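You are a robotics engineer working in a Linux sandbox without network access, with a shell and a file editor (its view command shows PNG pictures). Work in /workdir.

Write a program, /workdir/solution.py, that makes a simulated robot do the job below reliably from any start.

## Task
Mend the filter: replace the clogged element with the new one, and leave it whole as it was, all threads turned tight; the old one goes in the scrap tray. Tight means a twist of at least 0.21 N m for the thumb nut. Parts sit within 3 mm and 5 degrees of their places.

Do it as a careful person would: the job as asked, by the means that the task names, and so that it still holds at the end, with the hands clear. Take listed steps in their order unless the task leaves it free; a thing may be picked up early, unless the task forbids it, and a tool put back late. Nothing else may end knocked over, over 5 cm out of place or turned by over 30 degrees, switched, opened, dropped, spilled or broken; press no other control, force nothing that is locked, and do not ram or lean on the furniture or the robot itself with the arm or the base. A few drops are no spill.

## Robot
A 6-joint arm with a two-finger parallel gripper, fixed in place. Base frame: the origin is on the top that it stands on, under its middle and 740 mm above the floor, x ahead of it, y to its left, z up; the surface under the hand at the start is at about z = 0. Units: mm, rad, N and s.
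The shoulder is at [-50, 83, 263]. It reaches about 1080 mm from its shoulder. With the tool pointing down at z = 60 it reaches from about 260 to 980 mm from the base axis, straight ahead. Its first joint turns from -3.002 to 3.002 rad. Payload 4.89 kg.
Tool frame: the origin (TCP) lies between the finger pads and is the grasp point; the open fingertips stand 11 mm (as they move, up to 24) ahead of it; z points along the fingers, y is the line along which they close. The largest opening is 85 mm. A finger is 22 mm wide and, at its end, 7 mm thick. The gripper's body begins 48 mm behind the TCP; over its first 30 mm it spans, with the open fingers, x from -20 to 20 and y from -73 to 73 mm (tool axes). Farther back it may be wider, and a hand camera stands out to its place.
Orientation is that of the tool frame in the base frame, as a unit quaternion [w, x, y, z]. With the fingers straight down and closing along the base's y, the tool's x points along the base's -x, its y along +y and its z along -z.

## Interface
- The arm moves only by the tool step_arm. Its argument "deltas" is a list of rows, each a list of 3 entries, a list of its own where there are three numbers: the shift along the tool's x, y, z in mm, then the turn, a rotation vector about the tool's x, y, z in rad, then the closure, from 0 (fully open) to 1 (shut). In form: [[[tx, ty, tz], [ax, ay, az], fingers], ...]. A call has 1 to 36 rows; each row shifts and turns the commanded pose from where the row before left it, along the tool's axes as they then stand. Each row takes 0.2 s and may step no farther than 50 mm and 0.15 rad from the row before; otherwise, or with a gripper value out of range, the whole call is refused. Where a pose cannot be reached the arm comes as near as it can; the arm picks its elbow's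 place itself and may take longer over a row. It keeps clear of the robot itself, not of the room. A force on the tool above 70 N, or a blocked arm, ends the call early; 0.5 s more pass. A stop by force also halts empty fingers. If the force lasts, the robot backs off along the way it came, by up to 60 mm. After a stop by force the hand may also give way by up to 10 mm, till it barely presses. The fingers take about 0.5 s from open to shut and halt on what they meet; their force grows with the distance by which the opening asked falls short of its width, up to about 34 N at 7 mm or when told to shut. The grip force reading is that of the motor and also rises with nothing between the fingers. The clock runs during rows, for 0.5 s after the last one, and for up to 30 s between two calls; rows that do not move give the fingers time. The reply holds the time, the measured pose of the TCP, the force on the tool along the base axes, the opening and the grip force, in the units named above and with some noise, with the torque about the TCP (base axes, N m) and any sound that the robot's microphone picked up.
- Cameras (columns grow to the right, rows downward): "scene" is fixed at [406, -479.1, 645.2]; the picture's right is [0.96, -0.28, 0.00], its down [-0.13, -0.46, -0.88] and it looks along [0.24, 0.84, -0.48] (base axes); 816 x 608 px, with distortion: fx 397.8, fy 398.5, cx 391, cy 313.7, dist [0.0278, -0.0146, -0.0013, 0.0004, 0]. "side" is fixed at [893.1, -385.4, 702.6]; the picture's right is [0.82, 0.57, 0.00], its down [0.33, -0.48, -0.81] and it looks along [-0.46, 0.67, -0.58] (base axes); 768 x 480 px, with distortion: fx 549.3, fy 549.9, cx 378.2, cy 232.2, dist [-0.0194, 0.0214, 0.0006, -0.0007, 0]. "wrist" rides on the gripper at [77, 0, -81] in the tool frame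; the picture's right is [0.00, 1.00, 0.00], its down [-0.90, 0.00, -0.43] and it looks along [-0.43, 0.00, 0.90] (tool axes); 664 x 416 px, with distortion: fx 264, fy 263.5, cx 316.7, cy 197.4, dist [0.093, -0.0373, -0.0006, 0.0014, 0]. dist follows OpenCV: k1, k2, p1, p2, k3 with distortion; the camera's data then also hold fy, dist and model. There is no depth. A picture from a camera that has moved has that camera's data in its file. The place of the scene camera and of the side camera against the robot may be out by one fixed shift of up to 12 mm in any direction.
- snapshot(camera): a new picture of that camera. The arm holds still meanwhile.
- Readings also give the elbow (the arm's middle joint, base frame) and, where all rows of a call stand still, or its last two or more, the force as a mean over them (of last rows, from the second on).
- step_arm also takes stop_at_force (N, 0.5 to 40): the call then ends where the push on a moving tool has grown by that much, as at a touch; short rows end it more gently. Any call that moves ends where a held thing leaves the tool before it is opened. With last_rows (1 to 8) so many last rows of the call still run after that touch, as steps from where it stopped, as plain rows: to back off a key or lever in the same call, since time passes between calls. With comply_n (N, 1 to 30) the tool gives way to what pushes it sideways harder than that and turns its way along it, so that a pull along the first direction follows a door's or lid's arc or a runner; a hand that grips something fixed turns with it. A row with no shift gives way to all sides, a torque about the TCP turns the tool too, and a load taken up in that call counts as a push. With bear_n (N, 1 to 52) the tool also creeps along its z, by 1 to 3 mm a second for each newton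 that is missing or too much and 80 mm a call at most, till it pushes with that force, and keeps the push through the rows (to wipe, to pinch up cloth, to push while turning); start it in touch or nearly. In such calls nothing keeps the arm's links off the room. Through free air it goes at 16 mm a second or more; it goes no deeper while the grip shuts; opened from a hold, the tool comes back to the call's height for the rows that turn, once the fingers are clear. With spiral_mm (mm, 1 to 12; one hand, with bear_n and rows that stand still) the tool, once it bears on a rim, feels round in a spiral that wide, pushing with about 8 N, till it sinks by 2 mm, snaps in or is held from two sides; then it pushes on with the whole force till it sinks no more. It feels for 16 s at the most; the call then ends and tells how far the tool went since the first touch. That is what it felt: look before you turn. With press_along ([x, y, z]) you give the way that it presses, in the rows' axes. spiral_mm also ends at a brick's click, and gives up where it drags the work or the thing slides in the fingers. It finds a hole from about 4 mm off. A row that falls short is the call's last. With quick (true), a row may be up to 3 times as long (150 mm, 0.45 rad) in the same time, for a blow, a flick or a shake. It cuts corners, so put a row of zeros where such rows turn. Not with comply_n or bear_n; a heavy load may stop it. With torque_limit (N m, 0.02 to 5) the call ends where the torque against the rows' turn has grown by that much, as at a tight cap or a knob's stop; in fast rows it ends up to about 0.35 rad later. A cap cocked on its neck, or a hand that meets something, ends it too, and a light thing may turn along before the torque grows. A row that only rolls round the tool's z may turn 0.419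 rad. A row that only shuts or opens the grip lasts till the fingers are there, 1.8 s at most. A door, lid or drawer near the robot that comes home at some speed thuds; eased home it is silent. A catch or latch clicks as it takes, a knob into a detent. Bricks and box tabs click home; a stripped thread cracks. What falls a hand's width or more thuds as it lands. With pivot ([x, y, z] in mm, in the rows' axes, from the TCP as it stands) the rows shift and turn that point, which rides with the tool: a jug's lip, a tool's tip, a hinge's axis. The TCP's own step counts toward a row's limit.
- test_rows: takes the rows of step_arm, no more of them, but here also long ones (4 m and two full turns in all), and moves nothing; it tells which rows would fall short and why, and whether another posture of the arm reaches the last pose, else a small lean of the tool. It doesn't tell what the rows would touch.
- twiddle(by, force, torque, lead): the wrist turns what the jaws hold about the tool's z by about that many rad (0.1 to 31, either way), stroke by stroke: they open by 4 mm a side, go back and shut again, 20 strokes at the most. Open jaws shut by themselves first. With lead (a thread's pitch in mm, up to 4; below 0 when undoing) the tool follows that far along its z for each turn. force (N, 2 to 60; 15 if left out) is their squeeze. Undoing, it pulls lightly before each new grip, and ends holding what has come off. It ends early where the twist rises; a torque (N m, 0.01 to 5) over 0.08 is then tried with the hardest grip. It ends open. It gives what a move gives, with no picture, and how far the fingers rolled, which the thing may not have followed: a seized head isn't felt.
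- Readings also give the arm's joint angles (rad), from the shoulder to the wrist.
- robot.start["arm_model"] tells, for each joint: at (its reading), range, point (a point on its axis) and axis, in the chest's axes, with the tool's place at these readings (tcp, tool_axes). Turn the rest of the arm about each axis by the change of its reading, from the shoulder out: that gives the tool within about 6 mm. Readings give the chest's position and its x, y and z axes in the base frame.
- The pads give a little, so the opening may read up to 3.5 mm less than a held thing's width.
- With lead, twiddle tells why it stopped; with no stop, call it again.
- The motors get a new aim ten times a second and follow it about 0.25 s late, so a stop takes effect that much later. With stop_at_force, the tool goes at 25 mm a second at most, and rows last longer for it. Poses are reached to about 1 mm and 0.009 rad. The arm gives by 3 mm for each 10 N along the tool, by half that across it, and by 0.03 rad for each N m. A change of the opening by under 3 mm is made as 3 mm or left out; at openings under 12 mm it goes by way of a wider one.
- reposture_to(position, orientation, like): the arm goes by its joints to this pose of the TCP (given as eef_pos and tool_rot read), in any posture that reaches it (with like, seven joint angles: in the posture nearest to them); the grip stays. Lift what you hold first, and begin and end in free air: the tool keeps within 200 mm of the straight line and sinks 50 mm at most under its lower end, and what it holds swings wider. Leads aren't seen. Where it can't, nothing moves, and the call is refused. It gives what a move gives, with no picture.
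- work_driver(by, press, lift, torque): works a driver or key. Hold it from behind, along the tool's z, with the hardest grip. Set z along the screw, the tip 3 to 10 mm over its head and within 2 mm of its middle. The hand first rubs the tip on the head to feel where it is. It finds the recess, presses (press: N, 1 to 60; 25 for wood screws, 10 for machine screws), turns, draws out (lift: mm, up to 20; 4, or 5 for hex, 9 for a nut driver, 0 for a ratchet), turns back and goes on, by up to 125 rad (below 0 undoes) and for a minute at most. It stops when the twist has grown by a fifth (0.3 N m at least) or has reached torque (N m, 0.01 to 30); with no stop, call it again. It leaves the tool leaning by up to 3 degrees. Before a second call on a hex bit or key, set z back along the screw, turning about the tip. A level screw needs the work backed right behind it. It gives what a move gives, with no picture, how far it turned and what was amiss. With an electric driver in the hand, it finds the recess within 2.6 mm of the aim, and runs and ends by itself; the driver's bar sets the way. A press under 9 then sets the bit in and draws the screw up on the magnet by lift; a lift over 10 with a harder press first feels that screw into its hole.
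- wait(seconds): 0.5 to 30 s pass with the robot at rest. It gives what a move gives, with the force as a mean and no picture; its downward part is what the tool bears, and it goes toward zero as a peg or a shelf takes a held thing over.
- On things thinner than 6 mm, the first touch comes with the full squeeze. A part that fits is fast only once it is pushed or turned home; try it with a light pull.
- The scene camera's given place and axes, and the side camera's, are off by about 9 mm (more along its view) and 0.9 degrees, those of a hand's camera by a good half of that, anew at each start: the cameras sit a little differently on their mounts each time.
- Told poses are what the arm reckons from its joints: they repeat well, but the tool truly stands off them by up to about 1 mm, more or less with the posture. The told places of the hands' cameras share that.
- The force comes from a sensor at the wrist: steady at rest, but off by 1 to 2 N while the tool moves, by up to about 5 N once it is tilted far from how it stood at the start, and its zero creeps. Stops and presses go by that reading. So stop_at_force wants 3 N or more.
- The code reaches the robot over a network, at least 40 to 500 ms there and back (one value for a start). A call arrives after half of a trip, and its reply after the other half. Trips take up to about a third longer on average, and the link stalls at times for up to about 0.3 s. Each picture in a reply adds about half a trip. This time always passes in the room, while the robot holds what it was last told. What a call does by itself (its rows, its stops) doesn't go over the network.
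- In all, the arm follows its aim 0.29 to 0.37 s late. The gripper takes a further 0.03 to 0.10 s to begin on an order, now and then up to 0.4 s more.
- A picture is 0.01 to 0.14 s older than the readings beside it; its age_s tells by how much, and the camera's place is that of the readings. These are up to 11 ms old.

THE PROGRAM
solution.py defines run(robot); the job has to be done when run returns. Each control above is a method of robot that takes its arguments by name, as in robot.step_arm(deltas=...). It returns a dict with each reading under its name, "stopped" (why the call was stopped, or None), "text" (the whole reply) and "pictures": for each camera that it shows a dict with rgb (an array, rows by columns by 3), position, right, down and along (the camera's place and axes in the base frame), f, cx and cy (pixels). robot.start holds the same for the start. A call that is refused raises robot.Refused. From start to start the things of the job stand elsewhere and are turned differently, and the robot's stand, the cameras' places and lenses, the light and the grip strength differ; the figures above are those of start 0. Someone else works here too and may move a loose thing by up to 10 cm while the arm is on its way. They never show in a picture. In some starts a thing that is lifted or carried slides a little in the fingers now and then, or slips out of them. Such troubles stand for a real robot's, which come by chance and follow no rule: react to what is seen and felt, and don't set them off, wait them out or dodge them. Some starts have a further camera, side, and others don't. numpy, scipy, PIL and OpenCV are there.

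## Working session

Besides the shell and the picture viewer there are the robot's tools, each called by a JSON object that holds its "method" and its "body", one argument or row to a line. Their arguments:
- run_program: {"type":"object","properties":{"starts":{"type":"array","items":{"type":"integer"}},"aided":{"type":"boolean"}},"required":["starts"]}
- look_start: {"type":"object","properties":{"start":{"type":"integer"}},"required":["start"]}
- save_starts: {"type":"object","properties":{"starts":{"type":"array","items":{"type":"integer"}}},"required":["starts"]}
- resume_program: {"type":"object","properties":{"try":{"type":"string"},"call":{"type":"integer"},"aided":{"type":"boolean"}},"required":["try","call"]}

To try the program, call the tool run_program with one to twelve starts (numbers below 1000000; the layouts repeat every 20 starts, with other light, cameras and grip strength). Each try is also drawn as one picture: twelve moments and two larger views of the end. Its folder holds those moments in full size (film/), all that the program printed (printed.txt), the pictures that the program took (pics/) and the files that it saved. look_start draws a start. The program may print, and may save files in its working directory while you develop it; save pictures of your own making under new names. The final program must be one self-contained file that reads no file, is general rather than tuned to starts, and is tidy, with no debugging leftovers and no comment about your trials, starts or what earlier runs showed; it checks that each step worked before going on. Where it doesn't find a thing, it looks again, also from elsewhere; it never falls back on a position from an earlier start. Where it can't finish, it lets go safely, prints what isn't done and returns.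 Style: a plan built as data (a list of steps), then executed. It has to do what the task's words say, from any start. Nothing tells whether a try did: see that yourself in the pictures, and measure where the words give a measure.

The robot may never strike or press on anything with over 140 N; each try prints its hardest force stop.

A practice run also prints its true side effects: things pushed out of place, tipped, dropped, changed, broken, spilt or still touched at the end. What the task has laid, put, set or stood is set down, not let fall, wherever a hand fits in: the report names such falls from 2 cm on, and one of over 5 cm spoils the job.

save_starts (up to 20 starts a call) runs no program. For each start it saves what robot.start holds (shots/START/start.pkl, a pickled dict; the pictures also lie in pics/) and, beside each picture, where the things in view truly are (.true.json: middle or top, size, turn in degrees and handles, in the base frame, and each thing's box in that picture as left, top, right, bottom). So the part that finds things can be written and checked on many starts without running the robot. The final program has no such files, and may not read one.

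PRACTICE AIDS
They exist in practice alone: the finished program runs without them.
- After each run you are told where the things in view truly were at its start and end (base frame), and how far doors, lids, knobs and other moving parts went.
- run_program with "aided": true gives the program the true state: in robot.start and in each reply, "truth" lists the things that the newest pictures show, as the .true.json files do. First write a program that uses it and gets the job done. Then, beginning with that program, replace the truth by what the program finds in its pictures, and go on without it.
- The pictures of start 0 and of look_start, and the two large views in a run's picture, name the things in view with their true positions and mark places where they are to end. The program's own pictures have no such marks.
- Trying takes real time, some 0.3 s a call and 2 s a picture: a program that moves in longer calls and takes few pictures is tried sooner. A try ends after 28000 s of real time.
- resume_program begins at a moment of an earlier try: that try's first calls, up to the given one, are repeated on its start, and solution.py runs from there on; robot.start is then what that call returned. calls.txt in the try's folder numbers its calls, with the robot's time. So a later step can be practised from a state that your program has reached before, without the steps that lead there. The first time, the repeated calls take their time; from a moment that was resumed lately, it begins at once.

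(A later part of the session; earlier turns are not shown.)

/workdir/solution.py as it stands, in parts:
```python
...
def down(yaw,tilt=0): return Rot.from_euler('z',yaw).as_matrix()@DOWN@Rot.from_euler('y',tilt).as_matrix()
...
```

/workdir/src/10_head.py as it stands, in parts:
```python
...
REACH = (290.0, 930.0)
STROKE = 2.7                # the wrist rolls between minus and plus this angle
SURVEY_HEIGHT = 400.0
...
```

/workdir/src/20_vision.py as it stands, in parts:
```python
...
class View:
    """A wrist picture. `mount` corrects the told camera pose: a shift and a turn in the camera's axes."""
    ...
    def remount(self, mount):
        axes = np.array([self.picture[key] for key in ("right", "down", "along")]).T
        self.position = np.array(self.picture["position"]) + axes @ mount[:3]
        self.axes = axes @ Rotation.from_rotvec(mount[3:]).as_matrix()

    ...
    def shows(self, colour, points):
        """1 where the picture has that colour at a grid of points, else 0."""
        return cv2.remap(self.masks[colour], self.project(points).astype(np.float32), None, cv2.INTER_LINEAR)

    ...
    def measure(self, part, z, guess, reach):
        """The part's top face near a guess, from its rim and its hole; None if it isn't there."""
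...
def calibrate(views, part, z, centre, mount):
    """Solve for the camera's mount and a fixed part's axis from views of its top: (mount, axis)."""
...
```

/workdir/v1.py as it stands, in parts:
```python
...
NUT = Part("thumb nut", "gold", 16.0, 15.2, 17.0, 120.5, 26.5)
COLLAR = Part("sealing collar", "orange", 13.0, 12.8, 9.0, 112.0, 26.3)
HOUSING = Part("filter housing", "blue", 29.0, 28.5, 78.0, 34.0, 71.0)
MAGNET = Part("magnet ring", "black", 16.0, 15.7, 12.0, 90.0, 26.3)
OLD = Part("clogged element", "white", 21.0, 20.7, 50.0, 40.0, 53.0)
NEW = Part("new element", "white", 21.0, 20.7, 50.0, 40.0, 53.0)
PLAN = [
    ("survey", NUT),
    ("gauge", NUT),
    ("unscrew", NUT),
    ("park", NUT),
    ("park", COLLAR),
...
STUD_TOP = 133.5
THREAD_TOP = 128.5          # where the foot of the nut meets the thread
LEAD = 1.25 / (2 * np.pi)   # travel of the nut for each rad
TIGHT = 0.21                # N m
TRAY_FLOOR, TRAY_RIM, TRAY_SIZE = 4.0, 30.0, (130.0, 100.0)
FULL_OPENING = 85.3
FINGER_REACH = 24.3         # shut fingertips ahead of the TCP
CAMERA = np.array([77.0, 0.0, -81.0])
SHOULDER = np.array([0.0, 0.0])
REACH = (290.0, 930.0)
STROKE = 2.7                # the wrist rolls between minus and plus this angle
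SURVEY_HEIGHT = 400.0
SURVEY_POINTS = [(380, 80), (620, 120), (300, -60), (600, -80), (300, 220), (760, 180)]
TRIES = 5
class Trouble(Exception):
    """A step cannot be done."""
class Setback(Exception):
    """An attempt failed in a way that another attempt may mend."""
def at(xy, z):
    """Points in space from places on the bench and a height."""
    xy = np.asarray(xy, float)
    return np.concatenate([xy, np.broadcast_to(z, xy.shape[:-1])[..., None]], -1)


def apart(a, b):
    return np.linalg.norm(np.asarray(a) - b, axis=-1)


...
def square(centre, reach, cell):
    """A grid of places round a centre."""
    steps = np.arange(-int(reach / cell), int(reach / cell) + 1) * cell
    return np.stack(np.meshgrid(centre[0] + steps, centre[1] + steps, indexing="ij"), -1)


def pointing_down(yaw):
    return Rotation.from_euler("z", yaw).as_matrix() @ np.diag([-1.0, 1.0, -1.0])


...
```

```bash
cd /workdir; cat > src/30_arm.py <<'E'
# ---------------------------------------------------------------- moving

class Arm:
    """Moves in the base frame, keeping track of the commanded pose and of what the fingers hold."""

    STILL = (np.zeros(3), np.zeros(3))

    def __init__(self, robot):
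        self.robot = robot
        self.reading = robot.start
        self.aim, self.axes = self.position, self.measured_axes
        self.opening = FULL_OPENING
        self.held = None

    @property
    def position(self):
        return np.array(self.reading["eef_pos"], float)

    @property
    def measured_axes(self):
        return Rotation.from_quat(np.roll(self.reading["tool_rot"], -1)).as_matrix()

    @property
    def force(self):
        return np.array(self.reading.get("mean force", self.reading["contact_force"]), float)

    @property
    def twist(self):
        """The torque with which the fingers tighten a right-hand thread below them."""
        return self.reading["ft_torque"][2]

    @property
    def wrist(self):
        return self.reading["joint angles"][-1]

    @property
    def width(self):
        return self.reading["gripper_width"]

    def send(self, rows, **options):
        """Run rows of (shift, turn) or (shift, turn, opening); True if something stopped them."""
        for first in range(0, len(rows), 36):
            deltas = []
            for shift, turn, *opening in rows[first:first + 36]:
                self.opening = opening[0] if opening else self.opening
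                closure = float(np.clip(1 - self.opening / FULL_OPENING, 0, 1))
                deltas.append([[float(x) for x in shift], [float(x) for x in turn], closure])
                self.aim = self.aim + self.axes @ shift
                self.axes = self.axes @ Rotation.from_rotvec(turn).as_matrix()
            self.reading = self.robot.step_arm(deltas=deltas, **options)
            stopped = bool(self.reading["stopped"])
            if stopped and "row's line" in self.reading["text"]:
                self.aim = np.r_[self.aim[:2], self.position[2]]
            elif stopped:
                self.aim, self.axes = self.position, self.measured_axes
            if self.held and not self.holds(self.held):
                lost, self.held = self.held, None
                raise Setback(f"the {lost.name} slipped out of the fingers")
            if stopped:
                return True
        return False

    def holds(self, part):
        return abs(self.width - 2 * part.radius + 0.5) < 4.5

    def rows_to(self, target, axes, step):
        turn = Rotation.from_matrix(self.axes.T @ axes).as_rotvec()
        count = int(max(1, np.ceil(apart(target, self.aim) / step), np.ceil(np.linalg.norm(turn) / 0.14)))
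        shift = (np.asarray(target) - self.aim) / count
        poses = [self.axes @ Rotation.from_rotvec(turn * i / count).as_matrix() for i in range(count)]
        return [(pose.T @ shift, turn / count) for pose in poses]

    def move(self, target, axes=None, step=40.0, rest=0):
        """A straight move through free air."""
        rows = self.rows_to(target, self.axes if axes is None else axes, step)
        if self.send(rows + [self.STILL] * rest):
            raise Setback("the arm was stopped on its way")

    def move_z(self, z, step=40.0, rest=0):
        self.move(at(self.aim[:2], z), step=step, rest=rest)

    def travel(self, target, axes, height, rest=0):
        """Up to a height that clears everything, across, and down to the target."""
        if apart(target[:2], self.aim[:2]) > 3 or not np.allclose(axes, self.axes, atol=0.05):
            if self.aim[2] < height - 3:
                self.move_z(height)
            if target[2] < height - 3:
                self.move(at(target[:2], height), axes)
        self.move(target, axes, rest=rest)

    def feel(self, z, force, step):
        """Move up or down to height z, or until a touch; True at a touch."""
        return self.send(self.rows_to(at(self.aim[:2], z), self.axes, step), stop_at_force=force)

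    def lower(self, z, beyond):
        """Go down to a touch expected at height z, slowly at the end; the height of the touch, or None."""
        if self.aim[2] > z + 8 and self.feel(z + 7, 5.0, 5.0) or self.feel(z - beyond, 4.0, 1.2):
            return self.position[2]
        return None

    def settle(self, target, axes):
        """Correct the pose until the readings agree with the target."""
        for _ in range(4):
            shift = target - self.position
            turn = Rotation.from_matrix(self.measured_axes.T @ axes).as_rotvec()
            askew = np.linalg.norm(turn) > 0.008
            if np.linalg.norm(shift[:2]) < 0.35 and abs(shift[2]) < 0.8 and not askew:
                break
            if np.linalg.norm(shift) > 15 or np.linalg.norm(turn) > 0.1:
                raise Setback("the arm cannot take the pose")
            self.send([(self.measured_axes.T @ shift, turn * askew)])
        self.aim, self.axes = np.array(target, float), axes

    def roll(self, angle, step=0.41, **options):
        """Roll round the tool's z; a positive angle tightens. True if the torque stopped it."""
        count = int(max(1, np.ceil(abs(angle) / step)))
        return self.send([(np.zeros(3), np.array([0, 0, angle / count]))] * count, **options)

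    def open(self, opening):
        self.held = None
        self.send([(*self.STILL, min(opening, FULL_OPENING)), self.STILL])

    def shut(self):
        self.send([(*self.STILL, 0.0)])

    def grasp(self, part):
        """Close in small steps, so that a fixed part isn't jolted, and check the width."""
        near = 2 * part.radius + 4.0
        openings = [near - 3.2 * i for i in range(4)] + [0.0]
        self.send([(*self.STILL, opening) for opening in openings] + [self.STILL] * 2)
        if not self.holds(part):
            raise Setback(f"the fingers missed the {part.name}")
        self.held = part


E
cat > src/40_job.py <<'E'
# ---------------------------------------------------------------- the job

UPRIGHT = pointing_down(0.0)
CLEAR_OF_STUD = 160.0       # a carried part's foot, or the fingertips, stay above this


def reachable(place):
    return REACH[0] < apart(place, SHOULDER) < REACH[1]


def hand_outline(part):
    """Points (x, y, height over the TCP) on the fingers, the knuckles and the camera, opened for a part."""
    fingers = [(x, side * (part.radius + y), z) for x in (-13, 13) for side in (-1, 1)
               for y, z in ((14, -20), (22, -20), (30, 15))]
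    knuckles = [(x, side * y, 45) for x in (-22, 22) for side in (-1, 1) for y in (55, 78)]
    camera = [(x, y, 60) for x in (70, 100) for y in (-25, 0, 25)]
    return np.array(fingers + knuckles + camera, float)


class Job:
    """The steps of the plan. Each can be begun again after a Setback."""

    def __init__(self, robot):
        self.robot = robot
        self.arm = Arm(robot)
        self.mount = np.zeros(6)
        self.survey_views = []
        self.axis = None            # the stud, as the arm reckons it with the tool at yaw 0
        self.nut_touch = None       # TCP height at which shut fingertips touch the tight nut
        self.regrips = {}           # where the nut was felt, by the wrist angle's sign
        self.on_stud = {NUT, COLLAR, HOUSING, MAGNET, OLD}
        self.places = {}            # where each loose part was last seen
        self.tray = None
        self.offset = np.zeros(3)   # the held part's foot from the TCP, in the tool's axes

    # ---- looking

    def look(self):
        return View(self.robot.snapshot(camera="wrist")["pictures"]["wrist"], self.mount)

    def travel(self, place, z, axes=UPRIGHT, rest=0):
        below = self.arm.held.grip if self.arm.held else FINGER_REACH
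        self.arm.travel(at(place, z), axes, CLEAR_OF_STUD + below, rest)

    def look_down(self, place, z, yaw=0.0):
        """A picture with the camera straight over a place, or as near to that as the arm reaches."""
        axes = pointing_down(yaw)
        target = place - (axes @ CAMERA)[:2]
        distance = apart(target, SHOULDER)
        self.travel(SHOULDER + (target - SHOULDER) * np.clip(distance, *REACH) / distance, z, axes, rest=1)
        return self.look()

    def search(self, last_seen):
        """Pictures from near where a thing was last seen, and then from all over the bench."""
        if last_seen is not None:
            yield self.look_down(last_seen - (60, 0), 280.0)
            yield self.look_down(last_seen - (150, 0), SURVEY_HEIGHT)
        for point in SURVEY_POINTS:
            self.arm.move_z(SURVEY_HEIGHT)
            yield self.look_down(np.array(point, float), SURVEY_HEIGHT)

    def spot(self, part, view):
        """Where a picture shows a loose part standing, or None."""
        twin = self.places.get({NEW: OLD, OLD: NEW}.get(part))
        ground = ("bench",) if part is NEW else ("bench", "red")
        for place, score in view.tops(part, part.height, view.position[:2] + (120, 0), 330, ground):
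            taken = apart(place, self.axis) < 25 or twin is not None and apart(place, twin) < 25
            if score > 0.33 and reachable(place) and not taken:
                return place
        return None

    def locate(self, part):
        """Find a loose part and measure it from straight above; gives the two pictures that show it."""
        for far in self.search(self.places.get(part)):
            place = self.spot(part, far)
            if place is None:
                continue
            near = self.look_down(place, max(CLEAR_OF_STUD + FINGER_REACH, part.height + 125))
            top = near.measure(part, part.height, place, 20.0)
            if top is not None and top.support > 0.5 and abs(top.radius / part.rim - 1) < 0.1:
                self.places[part] = top.centre
                return far, near
        raise Trouble(f"the {part.name} is nowhere to be seen standing")

    def locate_tray(self):
        for far in self.search(self.tray):
            seen = far.tray()
            if seen is not None and reachable(seen[0]):
                seen = self.look_down(seen[0] - (45, 0), 280.0).tray()
                if seen is not None:
                    self.tray = seen[0]
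                    return seen
        raise Trouble("the scrap tray is nowhere to be seen")

    def sits_on_stud(self, part, foot=None):
        """Look whether a part is on the stud at its own height."""
        self.travel(self.axis, CLEAR_OF_STUD + FINGER_REACH, rest=1)
        top = self.look().measure(part, (foot or part.seat) + part.height, self.axis, 6.0)
        return top is not None and top.support > 0.3 and apart(top.centre, self.axis) < 3.5

    def free_place(self, views):
        """The place nearest to the filter with bare bench all round it."""
        cell = 4.0
        grid = square(self.axis, 340, cell)
        bare = np.max([view.shows("bench", at(grid, 0.0)) for view in views], axis=0) > 0.5
        bare = ~ndimage.binary_opening(~bare, np.ones((3, 3)))
        for part, place in self.places.items():
            bare &= apart(grid, place) > part.radius
        room = ndimage.distance_transform_edt(np.pad(bare, 1))[1:-1, 1:-1] * cell
        distance = apart(grid, SHOULDER)
        cost = apart(grid, self.axis) + 8 * np.maximum(78 - room, 0) + 8 * np.maximum(135 - apart(grid, self.axis), 0)
        cost[(distance < REACH[0] + 40) | (distance > REACH[1] - 80) | (room < 45)] = np.inf
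        if np.isinf(cost.min()):
            raise Trouble("there is no room on the bench")
        return grid.reshape(-1, 2)[cost.argmin()]

    def roomiest_axes(self, part, views):
        """The turn of the hand that keeps it best clear of the part's neighbours."""
        def crowding(yaw):
            points = hand_outline(part) @ (pointing_down(yaw) * (1, 1, -1)).T + at(self.places[part], part.grip)
            clear = np.max([view.shows("bench", points[None])[0] for view in views], axis=0)
            by_stud = (apart(points[:, :2], self.axis) < 30) & (points[:, 2] < STUD_TOP + 15)
            return np.sum((1 - clear) * np.where(points[:, 2] < 60, 1.0, 0.4)) + 5 * by_stud.sum() + 1.5 * abs(yaw)

        return pointing_down(min(np.arange(-8, 9) * np.pi / 16, key=crowding))

    # ---- handling

    def let_go(self, part):
        """Open the fingers round a part that stands on something, and rise."""
        self.arm.open(2 * part.radius + 14)
        self.arm.move_z(self.arm.aim[2] + 30, step=15.0)

    def grasp(self, part, place, foot, axes=UPRIGHT):
        """Come down round a standing part and close on it."""
        arm = self.arm
        above = at(place, max(foot + part.height + 32, 125.0))
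        arm.opening = min(2 * part.radius + 22, FULL_OPENING)
        self.travel(place, above[2], axes)
        arm.settle(above, axes)
        if arm.feel(foot + part.grip, 5.0, 5.0):
            raise Setback(f"the hand met something on its way down to the {part.name}")
        arm.grasp(part)
        across = (arm.axes.T @ (at(place, foot) - arm.position))[0]
        self.offset = np.array([across, 0.0, arm.position[2] - foot])

    def take(self, part):
        """Get a part into the hand from wherever it is."""
        arm = self.arm
        if arm.held is part:
            return
        arm.open(FULL_OPENING)
        if part not in self.places and part is not NEW and self.sits_on_stud(part):
            self.grasp(part, self.axis, part.seat)
            self.look()
            self.draw_off(part)
        else:
            self.on_stud.discard(part)
            axes = self.roomiest_axes(part, self.locate(part))
            self.grasp(part, self.places[part], 0.0, axes)
            self.look()
            arm.move_z(arm.aim[2] + 20, step=10.0)
            del self.places[part]

    def draw_off(self, part):
        if self.arm.feel(STUD_TOP + 4 + part.grip, 12.0, 5.0):
            raise Setback(f"the {part.name} sticks on the stud")
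        self.on_stud.discard(part)

    def set_down(self, part, place, floor):
        arm = self.arm
        self.travel(place - (UPRIGHT @ self.offset)[:2], floor + 70 + part.grip)
        self.look()
        touch = arm.lower(floor + self.offset[2], beyond=10.0)
        if touch is None or touch > floor + self.offset[2] + 14:
            raise Setback(f"the {part.name} didn't come down where it should")
        self.places[part] = place
        self.let_go(part)

    def thread_on(self, part, foot):
        """Slide the held part down the stud until its foot is at the given height."""
        arm = self.arm
        entry = STUD_TOP - part.height + 4 if part is HOUSING else STUD_TOP
        target = at(self.axis - (UPRIGHT @ self.offset)[:2], STUD_TOP + 12 + self.offset[2])
        self.travel(target[:2], target[2])
        arm.settle(target, UPRIGHT)
        self.look()
        home = foot + self.offset[2]
        arm.lower(entry + self.offset[2], beyond=4.0) or arm.lower(home, beyond=6.0)
        for width in (4.0, 7.0):
            if arm.position[2] > home + 2.5:
                arm.send([arm.STILL] * 3, bear_n=6.0, spiral_mm=width)
        if arm.position[2] > home + (entry - foot) / 2:
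            raise Setback(f"the {part.name} doesn't go onto the stud")

    def touch_nut(self):
        """The TCP's height when the shut fingertips touch the top of the nut."""
        top = NUT.seat + NUT.height + FINGER_REACH
        self.travel(self.axis, top + 16)
        self.arm.shut()
        touch = self.arm.lower(top, beyond=8.0)
        self.arm.move_z(top + 20)
        if touch is None:
            raise Setback("the fingertips found no nut")
        return touch

    def regrip_nut(self, wrist, z):
        """Let go of the nut on its stud, roll the wrist to an angle and grip again."""
        arm = self.arm
        arm.open(2 * NUT.radius + 12)
        arm.roll(wrist - arm.wrist)
        level = pointing_down(np.arctan2(-arm.axes[1, 0], -arm.axes[0, 0]))
        arm.settle(at(self.regrips.get(wrist, self.axis), z), level)
        arm.grasp(NUT)
        self.regrips[wrist] = arm.position[:2]

    # ---- the steps

    def survey(self, part):
        """Find the filter, and note the new element and the tray if they show."""
        top = part.seat + part.height
        self.survey_views = []
        for view in self.search(None):
            self.survey_views.append(view)
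            tops = view.tops(part, top, view.position[:2] + (120, 0), 330, ("blue",))
            found = [place for place, score in tops if score > 0.33 and reachable(place)]
            if found:
                self.axis = found[0]
                break
        else:
            raise Trouble("the filter is nowhere to be seen")
        self.survey_views.append(self.look_down(self.axis - (200, 100), SURVEY_HEIGHT))
        for view in self.survey_views:
            place, tray = self.spot(NEW, view), view.tray()
            if place is not None:
                self.places[NEW] = place
            if tray is not None:
                self.tray = tray[0]

    def gauge(self, part):
        """Calibrate the camera on the nut, then find the stud's axis and the nut's height by touch."""
        arm, top = self.arm, part.seat + part.height
        views = [self.look_down(self.axis, 320.0)]
        seen = views[0].measure(part, top, self.axis, 30.0)
        if seen is None:
            raise Setback("the nut doesn't show from above")
        low = CLEAR_OF_STUD + FINGER_REACH
        views += [self.look_down(seen.centre, low, yaw) for yaw in (2.6, 1.3, -2.5, -1.3, 0.0)]
        self.mount, self.axis = calibrate(views, part, top, seen.centre, self.mount)
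        self.travel(self.axis, low, rest=1)
        self.mount, self.axis = calibrate(views + [self.look()], part, top, self.axis, self.mount)
        for view in self.survey_views + views:
            view.remount(self.mount)
        self.axis = views[-1].measure(part, top, self.axis, 6.0).centre
        self.nut_touch = self.touch_nut()
        self.grasp(part, self.axis, part.seat)
        self.axis[1] = arm.position[1]
        self.offset[0] = 0.0

    def unscrew(self, part):
        """Undo the nut stroke by stroke, under a light pull, until it lifts off."""
        arm = self.arm
        if arm.held is not part:
            self.grasp(part, self.axis, part.seat)
        seated, turned = part.seat + part.grip, 0.0
        for _ in range(14):
            self.regrip_nut(STROKE, seated + min(turned * LEAD, THREAD_TOP - part.seat))
            start = arm.aim[2]
            if turned:
                arm.move_z(start + 1.8)
            arm.roll(-STROKE - arm.wrist, **({"torque_limit": 0.2} if turned else {}))
            turned += STROKE - arm.wrist
            if turned * LEAD > 0.7 * (THREAD_TOP - part.seat):
                if not arm.feel(start + 9, 5.0, 1.0):
                    self.offset = np.array([0.0, 0.0, part.grip])
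                    self.draw_off(part)
                    arm.roll(np.arctan2(-arm.axes[1, 0], -arm.axes[0, 0]))
                    return
                arm.move_z(start + 1.0)
        raise Trouble("the nut doesn't come off")

    def park(self, part):
        """Take a part off the filter and stand it on a free place on the bench."""
        if part not in self.places:
            self.take(part)
            self.set_down(part, self.free_place(self.survey_views), 0.0)
        self.travel(self.places[part], CLEAR_OF_STUD + FINGER_REACH, rest=1)
        top = self.look().measure(part, part.height, self.places[part], 12.0)
        if top is None:
            self.locate(part)
        else:
            self.places[part] = top.centre

    def scrap(self, part):
        """Stand the old element in the scrap tray."""
        self.take(part)
        self.set_down(part, self.locate_tray()[0], TRAY_FLOOR)
        self.arm.open(FULL_OPENING)
        if not self.in_tray(part):
            raise Setback(f"the {part.name} isn't in the tray")

    def in_tray(self, part):
        centre, angle = self.locate_tray()
        tops = self.look().tops(part, TRAY_FLOOR + part.height, centre, 50.0, ("red",))
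        if tops and tops[0][1] > 0.3:
            self.places[part] = tops[0][0]
            return True
        return False

    def fit(self, part):
        """Put a part on the stud and see that it has gone all the way down."""
        foot = THREAD_TOP if part is NUT else part.seat
        self.take(part)
        self.thread_on(part, foot)
        self.on_stud.add(part)
        if part is not NUT:
            self.let_go(part)
            if not self.sits_on_stud(part):
                raise Setback(f"the {part.name} isn't seated")

    def screw_down(self, part):
        """Run the nut down its thread until it meets the collar."""
        arm = self.arm
        z = THREAD_TOP + part.grip
        for stroke in range(14):
            if stroke or arm.held is not part:
                self.regrip_nut(-STROKE, z)
            arm.move_z(arm.aim[2] - 0.8)
            before = arm.wrist
            if arm.roll(STROKE - arm.wrist, step=0.3, torque_limit=0.12):
                return
            z = max(z - (arm.wrist - before) * LEAD, part.seat + part.grip)
        raise Trouble("the nut doesn't draw down")

    def tighten(self, part):
        """Turn the nut on slowly until the wrist feels well over the twist that is asked."""
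        arm = self.arm
        self.regrip_nut(-1.0, part.seat + part.grip)
        twists = []
        for _ in range(30):
            arm.send([(np.zeros(3), np.array([0, 0, 0.05])), arm.STILL])
            twists.append(arm.twist)
            if len(twists) >= 3 and np.median(twists[-3:]) > 1.3 * TIGHT:
                break
        self.let_go(part)
        if np.mean(sorted(twists)[-4:]) < TIGHT:
            raise Setback("the nut isn't tight")

    def inspect(self, part):
        """The nut stands as high as it did, and the old element is still in the tray."""
        arm = self.arm
        arm.move_z(CLEAR_OF_STUD + FINGER_REACH)
        arm.roll(np.arctan2(-arm.axes[1, 0], -arm.axes[0, 0]))
        if abs(self.touch_nut() - self.nut_touch) > 1.5:
            raise Trouble("the nut doesn't stand at its former height")
        arm.open(FULL_OPENING)
        if not self.in_tray(OLD):
            self.scrap(OLD)

    def withdraw(self):
        """Set down whatever is still held and take the hand clear."""
        arm = self.arm
        if arm.held:
            part = arm.held
            if part not in self.on_stud:
                self.set_down(part, self.free_place(self.survey_views), 0.0)
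            else:
                self.let_go(part)
        arm.move_z(max(arm.aim[2], 300.0))


def attempt(action, *arguments):
    for remaining in reversed(range(TRIES)):
        try:
            return action(*arguments)
        except Setback as setback:
            print(f"{setback}: " + ("trying again" if remaining else "giving up"))
    raise Trouble("it failed too often")


def run(robot):
    job = Job(robot)
    for index, (step, part) in enumerate(PLAN):
        try:
            attempt(getattr(job, step), part)
        except (Trouble, robot.Refused) as trouble:
            left = ", ".join(f"{step} ({part.name})" for step, part in PLAN[index:])
            print(f"Stopped because {trouble}. Not done: {left}.")
            break
    else:
        print("The filter is whole again with the new element, and the old one is in the scrap tray.")
    try:
        attempt(job.withdraw)
    except (Trouble, robot.Refused) as trouble:
        print(f"The hand could not be taken clear because {trouble}.")
E
cat > src/90_debug.py <<'E'


# ================= development wrapper (not in the final file)
import sys as _sys, json as _json, traceback as _tb
np.set_printoptions(precision=2, suppress=True, linewidth=200)
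_LOG = open('log.txt', 'w'); _TRUTH = open('truth.jsonl', 'w')
def _log(*a): print(*a, file=_LOG, flush=True)
_print = print
def print(*a, **k):
    if 'file' not in k: _print('!!!', *a, file=_LOG, flush=True)
    _print(*a, **k)
def _who():
    f = _sys._getframe(2); names = []
    while f and f.f_code.co_name not in ('attempt', '_run', 'run'):
        if f.f_code.co_name not in ('send', 'inner', 'move_z'): names.append(f.f_code.co_name)
        f = f.f_back
    return '.'.join(reversed(names))
class _Spy:
    def __init__(s, r): s.r = r; s.start = r.start; s.Refused = r.Refused; s.n = 0; s.job = None
    def __getattr__(s, k): return getattr(s.r, k)
    def step_arm(s, **kw):
        o = s.r.step_arm(**kw); s.n += 1
        opt = {k: v for k, v in kw.items() if k != 'deltas'}
        extra = [l for l in o['text'].split('\n') if not l.startswith(('elbow','chest','joint angles','tool_rot','joints allow','t:','eef_pos','contact_force','ft_torque','gripper_width','finger_force','mean force'))]
        _log(s.n, 't', o['t'], _who(), len(kw['deltas']), opt or '', 'p', o['eef_pos'], 'F', o.get('mean force', o['contact_force']), 'T', o['ft_torque'], 'w', o['gripper_width'], 'j6', o['joint angles'][-1], '; '.join(extra)[:260])
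        s.last = o
        return o
    def snapshot(s, **kw):
        o = s.r.snapshot(**kw); s.n += 1; who = _who(); j = s.job
        held = j.arm.held.name if j.arm.held else None
        rel = ''
        for t in o.get('truth', []):
            if t['name'] == held: rel = ('HELD', np.array(t['centre']) - o['eef_pos'] + [0, 0, j.arm.held.grip - j.arm.held.height / 2], 'tilt', t['tilt'])
        _log(s.n, 't', o['t'], 'SNAP', who, rel)
        _print(_json.dumps(dict(n=s.n, who=who, held=held, mount=list(j.mount), eef=list(o['eef_pos']), rot=list(o['tool_rot']), truth=o.get('truth'))), file=_TRUTH, flush=True)
        return o
def _trace(cls, name):
    f = getattr(cls, name)
    def inner(self, *a, **k):
        r = f(self, *a, **k)
        _log('      ', name, [x.name if isinstance(x, Part) else x for x in a if not isinstance(x, (View, list, tuple))], '->', r)
        return r
    setattr(cls, name, inner)
for _c, _n in ((View, 'measure'), (View, 'tray'), (Job, 'spot'), (Job, 'sits_on_stud'), (Job, 'free_place'), (Job, 'touch_nut'), (Job, 'in_tray')):
    if hasattr(_c, _n): _trace(_c, _n)
_init = Job.__init__
def _new_init(self, robot):
    _init(self, robot); robot.job = self
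Job.__init__ = _new_init
_attempt = attempt
def attempt(action, *a):
    j = action.__self__
    _log('=====', action.__name__, [x.name for x in a], 'axis', j.axis, 'mount', j.mount[:3], np.degrees(j.mount[3:]), 'offset', j.offset)
    return _attempt(action, *a)
_run = run
def run(robot):
    try: _run(_Spy(robot))
    except Exception:
        _log(_tb.format_exc()); raise
E
cat > build.sh <<'E'
#!/bin/sh
# ./build.sh [final]
cd /workdir; cat src/10_head.py src/20_vision.py src/30_arm.py src/40_job.py > v1.py
if [ "$1" = final ]; then cp v1.py solution.py; else cat v1.py src/90_debug.py $1 > solution.py; fi
python3 -m py_compile solution.py && wc -l v1.py
E
chmod +x build.sh; ./build.sh
```

```text
818 v1.py
```

{"method": "run_program", "body": {
  "starts": [0,1],
  "aided": true
}}

```text
start 0: the program crashed; ended at 6 s after 3 calls; force stops 0; side effects: none; picture: runs/010_start0/film.png
truly, at the start (base frame, mm): new element middle [617.0, 298.0, 25.0], turned -60.0 degrees; filter housing middle [500.0, 190.0, 73.0], turned 0.0 degrees; sealing collar middle [500.0, 190.0, 116.0], turned 0.0 degrees; thumb nut middle [500.0, 190.0, 129.0], turned 0.0 degrees; scrap tray top [600.0, 83.0, 4.0], turned 42.0 degrees; leaflet middle [509.0, 455.0, 133.0], turned -3.0 degrees
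truly, at the end (base frame, mm): new element middle [617.0, 298.0, 25.0], turned -60.0 degrees; filter housing middle [500.0, 190.0, 73.0], turned 0.0 degrees; sealing collar middle [500.0, 190.0, 116.0], turned 0.0 degrees; thumb nut middle [500.0, 190.0, 129.0], turned 0.0 degrees; scrap tray top [600.0, 83.0, 4.0], turned 42.0 degrees; scrap tray middle [600.0, 83.0, 15.0], turned -138.0 degrees
Traceback (most recent call last):
  File "solution.py", line 875, in run
    try: _run(_Spy(robot))
         ~~~~^^^^^^^^^^^^^
  File "solution.py", line 808, in run
    attempt(getattr(job, step), part)
    ~~~~~~~^^^^^^^^^^^^^^^^^^^^^^^^^^
  File "solution.py", line 872, in attempt
    return _attempt(action, *a)
  File "solution.py", line 798, in attempt
    return action(*arguments)
  File "solution.py", line 646, in survey
    for view in self.search(None):
                ~~~~~~~~~~~^^^^^^
  File "solution.py", line 483, in search
    yield self.look_down(np.array(point, float), SURVEY_HEIGHT)
          ~~~~~~~~~~~~~~^^^^^^^^^^^^^^^^^^^^^^^^^^^^^^^^^^^^^^^
  File "solution.py", line 474, in look_down
    return self.look()
           ~~~~~~~~~^^
  File "solution.py", line 462, in look
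    return View(self.robot.snapshot(camera="wrist")["pictures"]["wrist"], self.mount)
                ~~~~~~~~~~~~~~~~~~~^^^^^^^^^^^^^^^^
  File "solution.py", line 852, in snapshot
    _log(s.n, 't', o['t'], 'SNAP', who, rel)
                   ~^^^^^
KeyError: 't'

start 1: the program crashed; ended at 4 s after 3 calls; force stops 0; side effects: none; picture: runs/010_start1/film.png
truly, at the start (base frame, mm): new element middle [600.0, 37.0, 25.0], turned -11.0 degrees; filter housing middle [500.0, 140.0, 73.0], turned 0.0 degrees; sealing collar middle [500.0, 140.0, 116.0], turned 0.0 degrees; thumb nut middle [500.0, 140.0, 129.0], turned 0.0 degrees; scrap tray top [724.0, 180.0, 4.0], turned 7.0 degrees; leaflet middle [569.0, 410.0, 133.0], turned -15.0 degrees
truly, at the end (base frame, mm): new element middle [600.0, 37.0, 25.0], turned -11.0 degrees; filter housing middle [500.0, 140.0, 73.0], turned 0.0 degrees; sealing collar middle [500.0, 140.0, 116.0], turned 0.0 degrees; thumb nut middle [500.0, 140.0, 129.0], turned 0.0 degrees; scrap tray top [724.0, 180.0, 4.0], turned 7.0 degrees
Traceback (most recent call last):
  File "solution.py", line 875, in run
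    try: _run(_Spy(robot))
         ~~~~^^^^^^^^^^^^^
  File "solution.py", line 808, in run
    attempt(getattr(job, step), part)
    ~~~~~~~^^^^^^^^^^^^^^^^^^^^^^^^^^
  File "solution.py", line 872, in attempt
    return _attempt(action, *a)
  File "solution.py", line 798, in attempt
    return action(*arguments)
  File "solution.py", line 646, in survey
    for view in self.search(None):
                ~~~~~~~~~~~^^^^^^
  File "solution.py", line 483, in search
    yield self.look_down(np.array(point, float), SURVEY_HEIGHT)
          ~~~~~~~~~~~~~~^^^^^^^^^^^^^^^^^^^^^^^^^^^^^^^^^^^^^^^
  File "solution.py", line 474, in look_down
    return self.look()
           ~~~~~~~~~^^
  File "solution.py", line 462, in look
    return View(self.robot.snapshot(camera="wrist")["pictures"]["wrist"], self.mount)
                ~~~~~~~~~~~~~~~~~~~^^^^^^^^^^^^^^^^
  File "solution.py", line 852, in snapshot
    _log(s.n, 't', o['t'], 'SNAP', who, rel)
                   ~^^^^^
KeyError: 't'
```

```bash
cd /workdir; python3 - <<'E'
s=open('src/90_debug.py').read()
s=s.replace("o = s.r.snapshot(**kw); s.n += 1;","o0 = s.r.snapshot(**kw); o = {**s.last, 'truth': [], **o0}; s.n += 1;").replace("file=_TRUTH, flush=True)\n        return o","file=_TRUTH, flush=True)\n        return o0").replace("s.job = None","s.job = None; s.last = r.start")
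open('src/90_debug.py','w').write(s)
E
./build.sh
```

```text
818 v1.py
```

{"method": "run_program", "body": {
  "starts": [0,1],
  "aided": true
}}

```text
start 0: the program ran to its end; ended at 155 s after 101 calls; force stops 0; side effects: none; picture: runs/011_start0/film.png
truly, at the start (base frame, mm): new element middle [617.0, 298.0, 25.0], turned -60.0 degrees; filter housing middle [500.0, 190.0, 73.0], turned 0.0 degrees; sealing collar middle [500.0, 190.0, 116.0], turned 0.0 degrees; thumb nut middle [500.0, 190.0, 129.0], turned 0.0 degrees; scrap tray top [600.0, 83.0, 4.0], turned 42.0 degrees; leaflet middle [509.0, 455.0, 133.0], turned -3.0 degrees
truly, at the end (base frame, mm): new element middle [617.0, 298.0, 25.0], turned -60.0 degrees; filter housing middle [500.0, 190.0, 73.0], turned 0.0 degrees; sealing collar middle [500.0, 190.0, 116.0], turned 0.0 degrees; thumb nut middle [500.0, 190.0, 129.0], turned 0.0 degrees; scrap tray top [600.0, 83.0, 4.0], turned 42.0 degrees
the fingertips found no nut: trying again
the fingertips found no nut: trying again
the fingertips found no nut: trying again
the fingertips found no nut: trying again
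the fingertips found no nut: giving up
Stopped because it failed too often. Not done: gauge (thumb nut), unscrew (thumb nut), park (thumb nut), park (sealing collar), park (filter housing), park (magnet ring), scrap (clogged element), fit (new element), fit (magnet ring), fit (filter housing), fit (sealing collar), fit (thumb nut), screw_down (thumb nut), tighten (thumb nut), inspect (thumb nut).

start 1: the program ran to its end; ended at 120 s after 101 calls; force stops 0; side effects: none; picture: runs/011_start1/film.png
truly, at the start (base frame, mm): new element middle [600.0, 37.0, 25.0], turned -11.0 degrees; filter housing middle [500.0, 140.0, 73.0], turned 0.0 degrees; sealing collar middle [500.0, 140.0, 116.0], turned 0.0 degrees; thumb nut middle [500.0, 140.0, 129.0], turned 0.0 degrees; scrap tray top [724.0, 180.0, 4.0], turned 7.0 degrees; leaflet middle [569.0, 410.0, 133.0], turned -15.0 degrees
truly, at the end (base frame, mm): new element middle [600.0, 37.0, 25.0], turned -11.0 degrees; filter housing middle [500.0, 140.0, 73.0], turned 0.0 degrees; sealing collar middle [500.0, 140.0, 116.0], turned 0.0 degrees; thumb nut middle [500.0, 140.0, 129.0], turned 0.0 degrees; scrap tray top [724.0, 180.0, 4.0], turned 7.0 degrees
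the fingertips found no nut: trying again
the fingertips found no nut: trying again
the fingertips found no nut: trying again
the fingertips found no nut: trying again
the fingertips found no nut: giving up
Stopped because it failed too often. Not done: gauge (thumb nut), unscrew (thumb nut), park (thumb nut), park (sealing collar), park (filter housing), park (magnet ring), scrap (clogged element), fit (new element), fit (magnet ring), fit (filter housing), fit (sealing collar), fit (thumb nut), screw_down (thumb nut), tighten (thumb nut), inspect (thumb nut).
```

```bash
cd /workdir; head -50 runs/011_start1/log.txt | cut -c1-260 | grep -v 'look_down.travel'
```

```text
===== survey ['thumb nut'] axis None mount [0. 0. 0.] [0. 0. 0.] offset [0. 0. 0.]
1 t 1.0 survey.search.move 1  p [377.8, 414.8, 399.9] F [0.4, 0.3, 0.2] T [-0.05, 0.06, 0.02] w 85.1 j6 0.658 
3 t 3.8 SNAP survey.search.look_down.look 
5 t 6.1 SNAP survey.look_down.look 
       spot ['new element'] -> [607.69  31.75]
       tray [] -> (array([725.86, 173.91]), np.float64(0.12435479277767023))
       spot ['new element'] -> [608.12  31.17]
       tray [] -> (array([723.97, 173.68]), np.float64(0.13909626523512525))
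===== gauge ['thumb nut'] axis [505.38 134.53] mount [0. 0. 0.] [0. 0. 0.] offset [0. 0. 0.]
7 t 9.1 SNAP gauge.look_down.look 
       measure ['thumb nut', 137.5, array([505.38, 134.53]), 30.0] -> Circle(centre=array([505.39, 134.77]), radius=np.float64(14.862627263669498), support=np.float64(1.0))
9 t 14.1 SNAP gauge.look_down.look 
11 t 17.3 SNAP gauge.look_down.look 
13 t 21.0 SNAP gauge.look_down.look 
15 t 22.2 SNAP gauge.look_down.look 
17 t 23.4 SNAP gauge.look_down.look 
       measure ['thumb nut', 137.5, array([505.39, 134.77]), 14.0] -> Circle(centre=array([505.39, 134.77]), radius=np.float64(14.86362361332181), support=np.float64(1.0))
       measure ['thumb nut', 137.5, array([505.39, 134.77]), 14.0] -> Circle(centre=array([498.64, 146.15]), radius=np.float64(14.97298809760197), support=np.float64(0.8))
       measure ['thumb nut', 137.5, array([505.39, 134.77]), 14.0] -> Circle(centre=array([505.2 , 142.63]), radius=np.float64(14.918799576539282), support=np.float64(0.8444444444444444))
       measure ['thumb nut', 137.5, array([505.39, 134.77]), 14.0] -> Circle(centre=array([496.94, 144.39]), radius=np.float64(15.229813246375452), support=np.float64(0.8))
       measure ['thumb nut', 137.5, array([505.39, 134.77]), 14.0] -> Circle(centre=array([496.98, 144.4 ]), radius=np.float64(15.202579556687848), support=np.float64(0.7555555555555555))
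       measure ['thumb nut', 137.5, array([505.39, 134.77]), 14.0] -> Circle(centre=array([497.  , 144.41]), radius=np.float64(15.330867622054168), support=np.float64(0.8))
18 t 25.2 gauge.travel.travel.move 4  p [532.2, 117.3, 185.0] F [-0.2, 0.9, -0.3] T [-0.14, -0.04, 0.0] w 85.1 j6 -3.065 out of reach, approached as far as the arm can: row 3 (row 3: joint 6 at its end (1 is at the shoulder); short by 19.0 mm and 0.017 rad)
19 t 25.2 SNAP gauge.look 
       measure ['thumb nut', 137.5, array([499.59, 140.18]), 14.0] -> Circle(centre=array([499.66, 140.16]), radius=np.float64(15.085743089533818), support=np.float64(1.0))
       measure ['thumb nut', 137.5, array([499.59, 140.18]), 14.0] -> Circle(centre=array([499.62, 140.28]), radius=np.float64(15.410372554410637), support=np.float64(0.8111111111111111))
       measure ['thumb nut', 137.5, array([499.59, 140.18]), 14.0] -> Circle(centre=array([499.53, 140.15]), radius=np.float64(15.345316796162805), support=np.float64(0.8555555555555555))
       measure ['thumb nut', 137.5, array([499.59, 140.18]), 14.0] -> Circle(centre=array([499.55, 140.15]), radius=np.float64(15.560625867300844), support=np.float64(0.8111111111111111))
       measure ['thumb nut', 137.5, array([499.59, 140.18]), 14.0] -> Circle(centre=array([499.57, 140.18]), radius=np.float64(15.558321784710488), support=np.float64(0.7444444444444445))
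       measure ['thumb nut', 137.5, array([499.59, 140.18]), 14.0] -> Circle(centre=array([499.64, 140.15]), radius=np.float64(15.672980819596136), support=np.float64(0.7888888888888889))
       measure ['thumb nut', 137.5, array([499.59, 140.18]), 14.0] -> Circle(centre=array([498.74, 140.54]), radius=np.float64(15.801691791049288), support=np.float64(0.8444444444444444))
       measure ['thumb nut', 137.5, array([499.7 , 140.18]), 6.0] -> Circle(centre=array([499.86, 140.08]), radius=np.float64(15.564929279957935), support=np.float64(0.7777777777777778))
20 t 26.7 gauge.touch_nut.travel.travel.move 1  p [531.1, 118.2, 178.8] F [0.3, 1.2, -0.3] T [-0.16, 0.04, 0.01] w 85.1 j6 -3.063 
21 t 28.4 gauge.touch_nut.shut 1  p [531.6, 117.7, 178.9] F [0.16, 1.0, -0.3] T [-0.1, 0.05, 0.0] w 0.0 j6 -3.065 
22 t 29.5 gauge.touch_nut.lower.feel 2 {'stop_at_force': 5.0} p [532.0, 117.9, 169.7] F [-0.3, 0.5, 0.8] T [-0.05, -0.05, 0.02] w 0.0 j6 -3.065 
23 t 32.9 gauge.touch_nut.lower.feel 13 {'stop_at_force': 4.0} p [532.2, 117.7, 154.7] F [-0.5, 0.3, 0.2] T [-0.04, -0.07, 0.0] w 0.0 j6 -3.065 
24 t 33.9 gauge.touch_nut.move 1  p [531.7, 117.7, 181.9] F [-1.0, 0.4, -0.5] T [-0.05, -0.14, -0.02] w 0.0 j6 -3.065 
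!!! the fingertips found no nut: trying again
26 t 35.7 SNAP gauge.look_down.look 
       measure ['thumb nut', 137.5, array([499.86, 140.08]), 30.0] -> Circle(centre=array([499.54, 139.88]), radius=np.float64(15.100087849063117), support=np.float64(0.9888888888888889))
```

```bash
cd /workdir; python3 - <<'E'
s=open('src/30_arm.py').read()
s=s.replace('''        turn = Rotation.from_matrix(self.axes.T @ axes).as_rotvec()
        count = int(max(1, np.ceil(apart''','''        turn = Rotation.from_matrix(self.axes.T @ axes).as_rotvec()
        if abs(turn[2]) > 1.5 and abs(self.wrist + turn[2]) > WRIST_END:
            turn *= 1 - 2 * np.pi / np.linalg.norm(turn)
        count = int(max(1, np.ceil(apart''')
s=s.replace('''            stopped = bool(self.reading["stopped"])
''','''            stopped = bool(self.reading["stopped"]) or "out of reach" in self.reading["text"]
''')
open('src/30_arm.py','w').write(s)
s=open('src/10_head.py').read()
s=s.replace("STROKE = 2.7 ","WRIST_END = 3.05\nSTROKE = 2.7 ")
open('src/10_head.py','w').write(s)
s=open('src/40_job.py').read()
s=s.replace("(2.6, 1.3, -2.5, -1.3, 0.0)","(1.2, 2.4, -1.2, -2.4, 0.0)")
open('src/40_job.py','w').write(s)
s=open('src/90_debug.py').read()
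s=s.replace("'->', r)","'->', f'{r.centre} r {r.radius:.2f} sup {r.support:.2f}' if isinstance(r, Circle) else r)")
open('src/90_debug.py','w').write(s)
E
./build.sh
```

```text
821 v1.py
```

{"method": "run_program", "body": {
  "starts": [0,1],
  "aided": true
}}

```text
start 0: the program ran to its end; ended at 770 s after 415 calls; force stops 0; side effects: none; picture: runs/012_start0/film.png
truly, at the start (base frame, mm): new element middle [617.0, 298.0, 25.0], turned -60.0 degrees; filter housing middle [500.0, 190.0, 73.0], turned 0.0 degrees; sealing collar middle [500.0, 190.0, 116.0], turned 0.0 degrees; thumb nut middle [500.0, 190.0, 129.0], turned 0.0 degrees; scrap tray top [600.0, 83.0, 4.0], turned 42.0 degrees; leaflet middle [509.0, 455.0, 133.0], turned -3.0 degrees
truly, at the end (base frame, mm): new element middle [500.0, 190.0, 65.0], turned -139.0 degrees; filter housing middle [499.0, 189.0, 73.0], turned -23.0 degrees; sealing collar middle [500.0, 190.0, 116.0], turned 0.0 degrees; thumb nut middle [500.0, 190.0, 129.0], turned -175.0 degrees; clogged element middle [599.0, 83.0, 29.0], turned 0.0 degrees; scrap tray top [600.0, 83.0, 4.0], turned 42.0 degrees; scrap tray middle [600.0, 83.0, 15.0], turned -138.0 degrees; torch middle [880.0, 15.0, 22.0], turned -13.0 degrees; leaflet middle [509.0, 455.0, 133.0], turned -3.0 degrees
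The filter is whole again with the new element, and the old one is in the scrap tray.

start 1: the program ran to its end; ended at 639 s after 401 calls; force stops 0; side effects: none; picture: runs/012_start1/film.png
truly, at the start (base frame, mm): new element middle [600.0, 37.0, 25.0], turned -11.0 degrees; filter housing middle [500.0, 140.0, 73.0], turned 0.0 degrees; sealing collar middle [500.0, 140.0, 116.0], turned 0.0 degrees; thumb nut middle [500.0, 140.0, 129.0], turned 0.0 degrees; scrap tray top [724.0, 180.0, 4.0], turned 7.0 degrees; leaflet middle [569.0, 410.0, 133.0], turned -15.0 degrees
truly, at the end (base frame, mm): new element middle [500.0, 140.0, 65.0], turned -11.0 degrees; filter housing middle [500.0, 140.0, 73.0], turned -11.0 degrees; sealing collar middle [500.0, 140.0, 116.0], turned 0.0 degrees; thumb nut middle [500.0, 140.0, 129.0], turned 143.0 degrees; clogged element middle [726.0, 181.0, 29.0], turned 0.0 degrees; scrap tray top [724.0, 180.0, 4.0], turned 7.0 degrees; scrap tray middle [724.0, 180.0, 15.0], turned -173.0 degrees; leaflet middle [569.0, 410.0, 133.0], turned -15.0 degrees; torch middle [880.0, -35.0, 22.0], turned -13.0 degrees
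The filter is whole again with the new element, and the old one is in the scrap tray.
```

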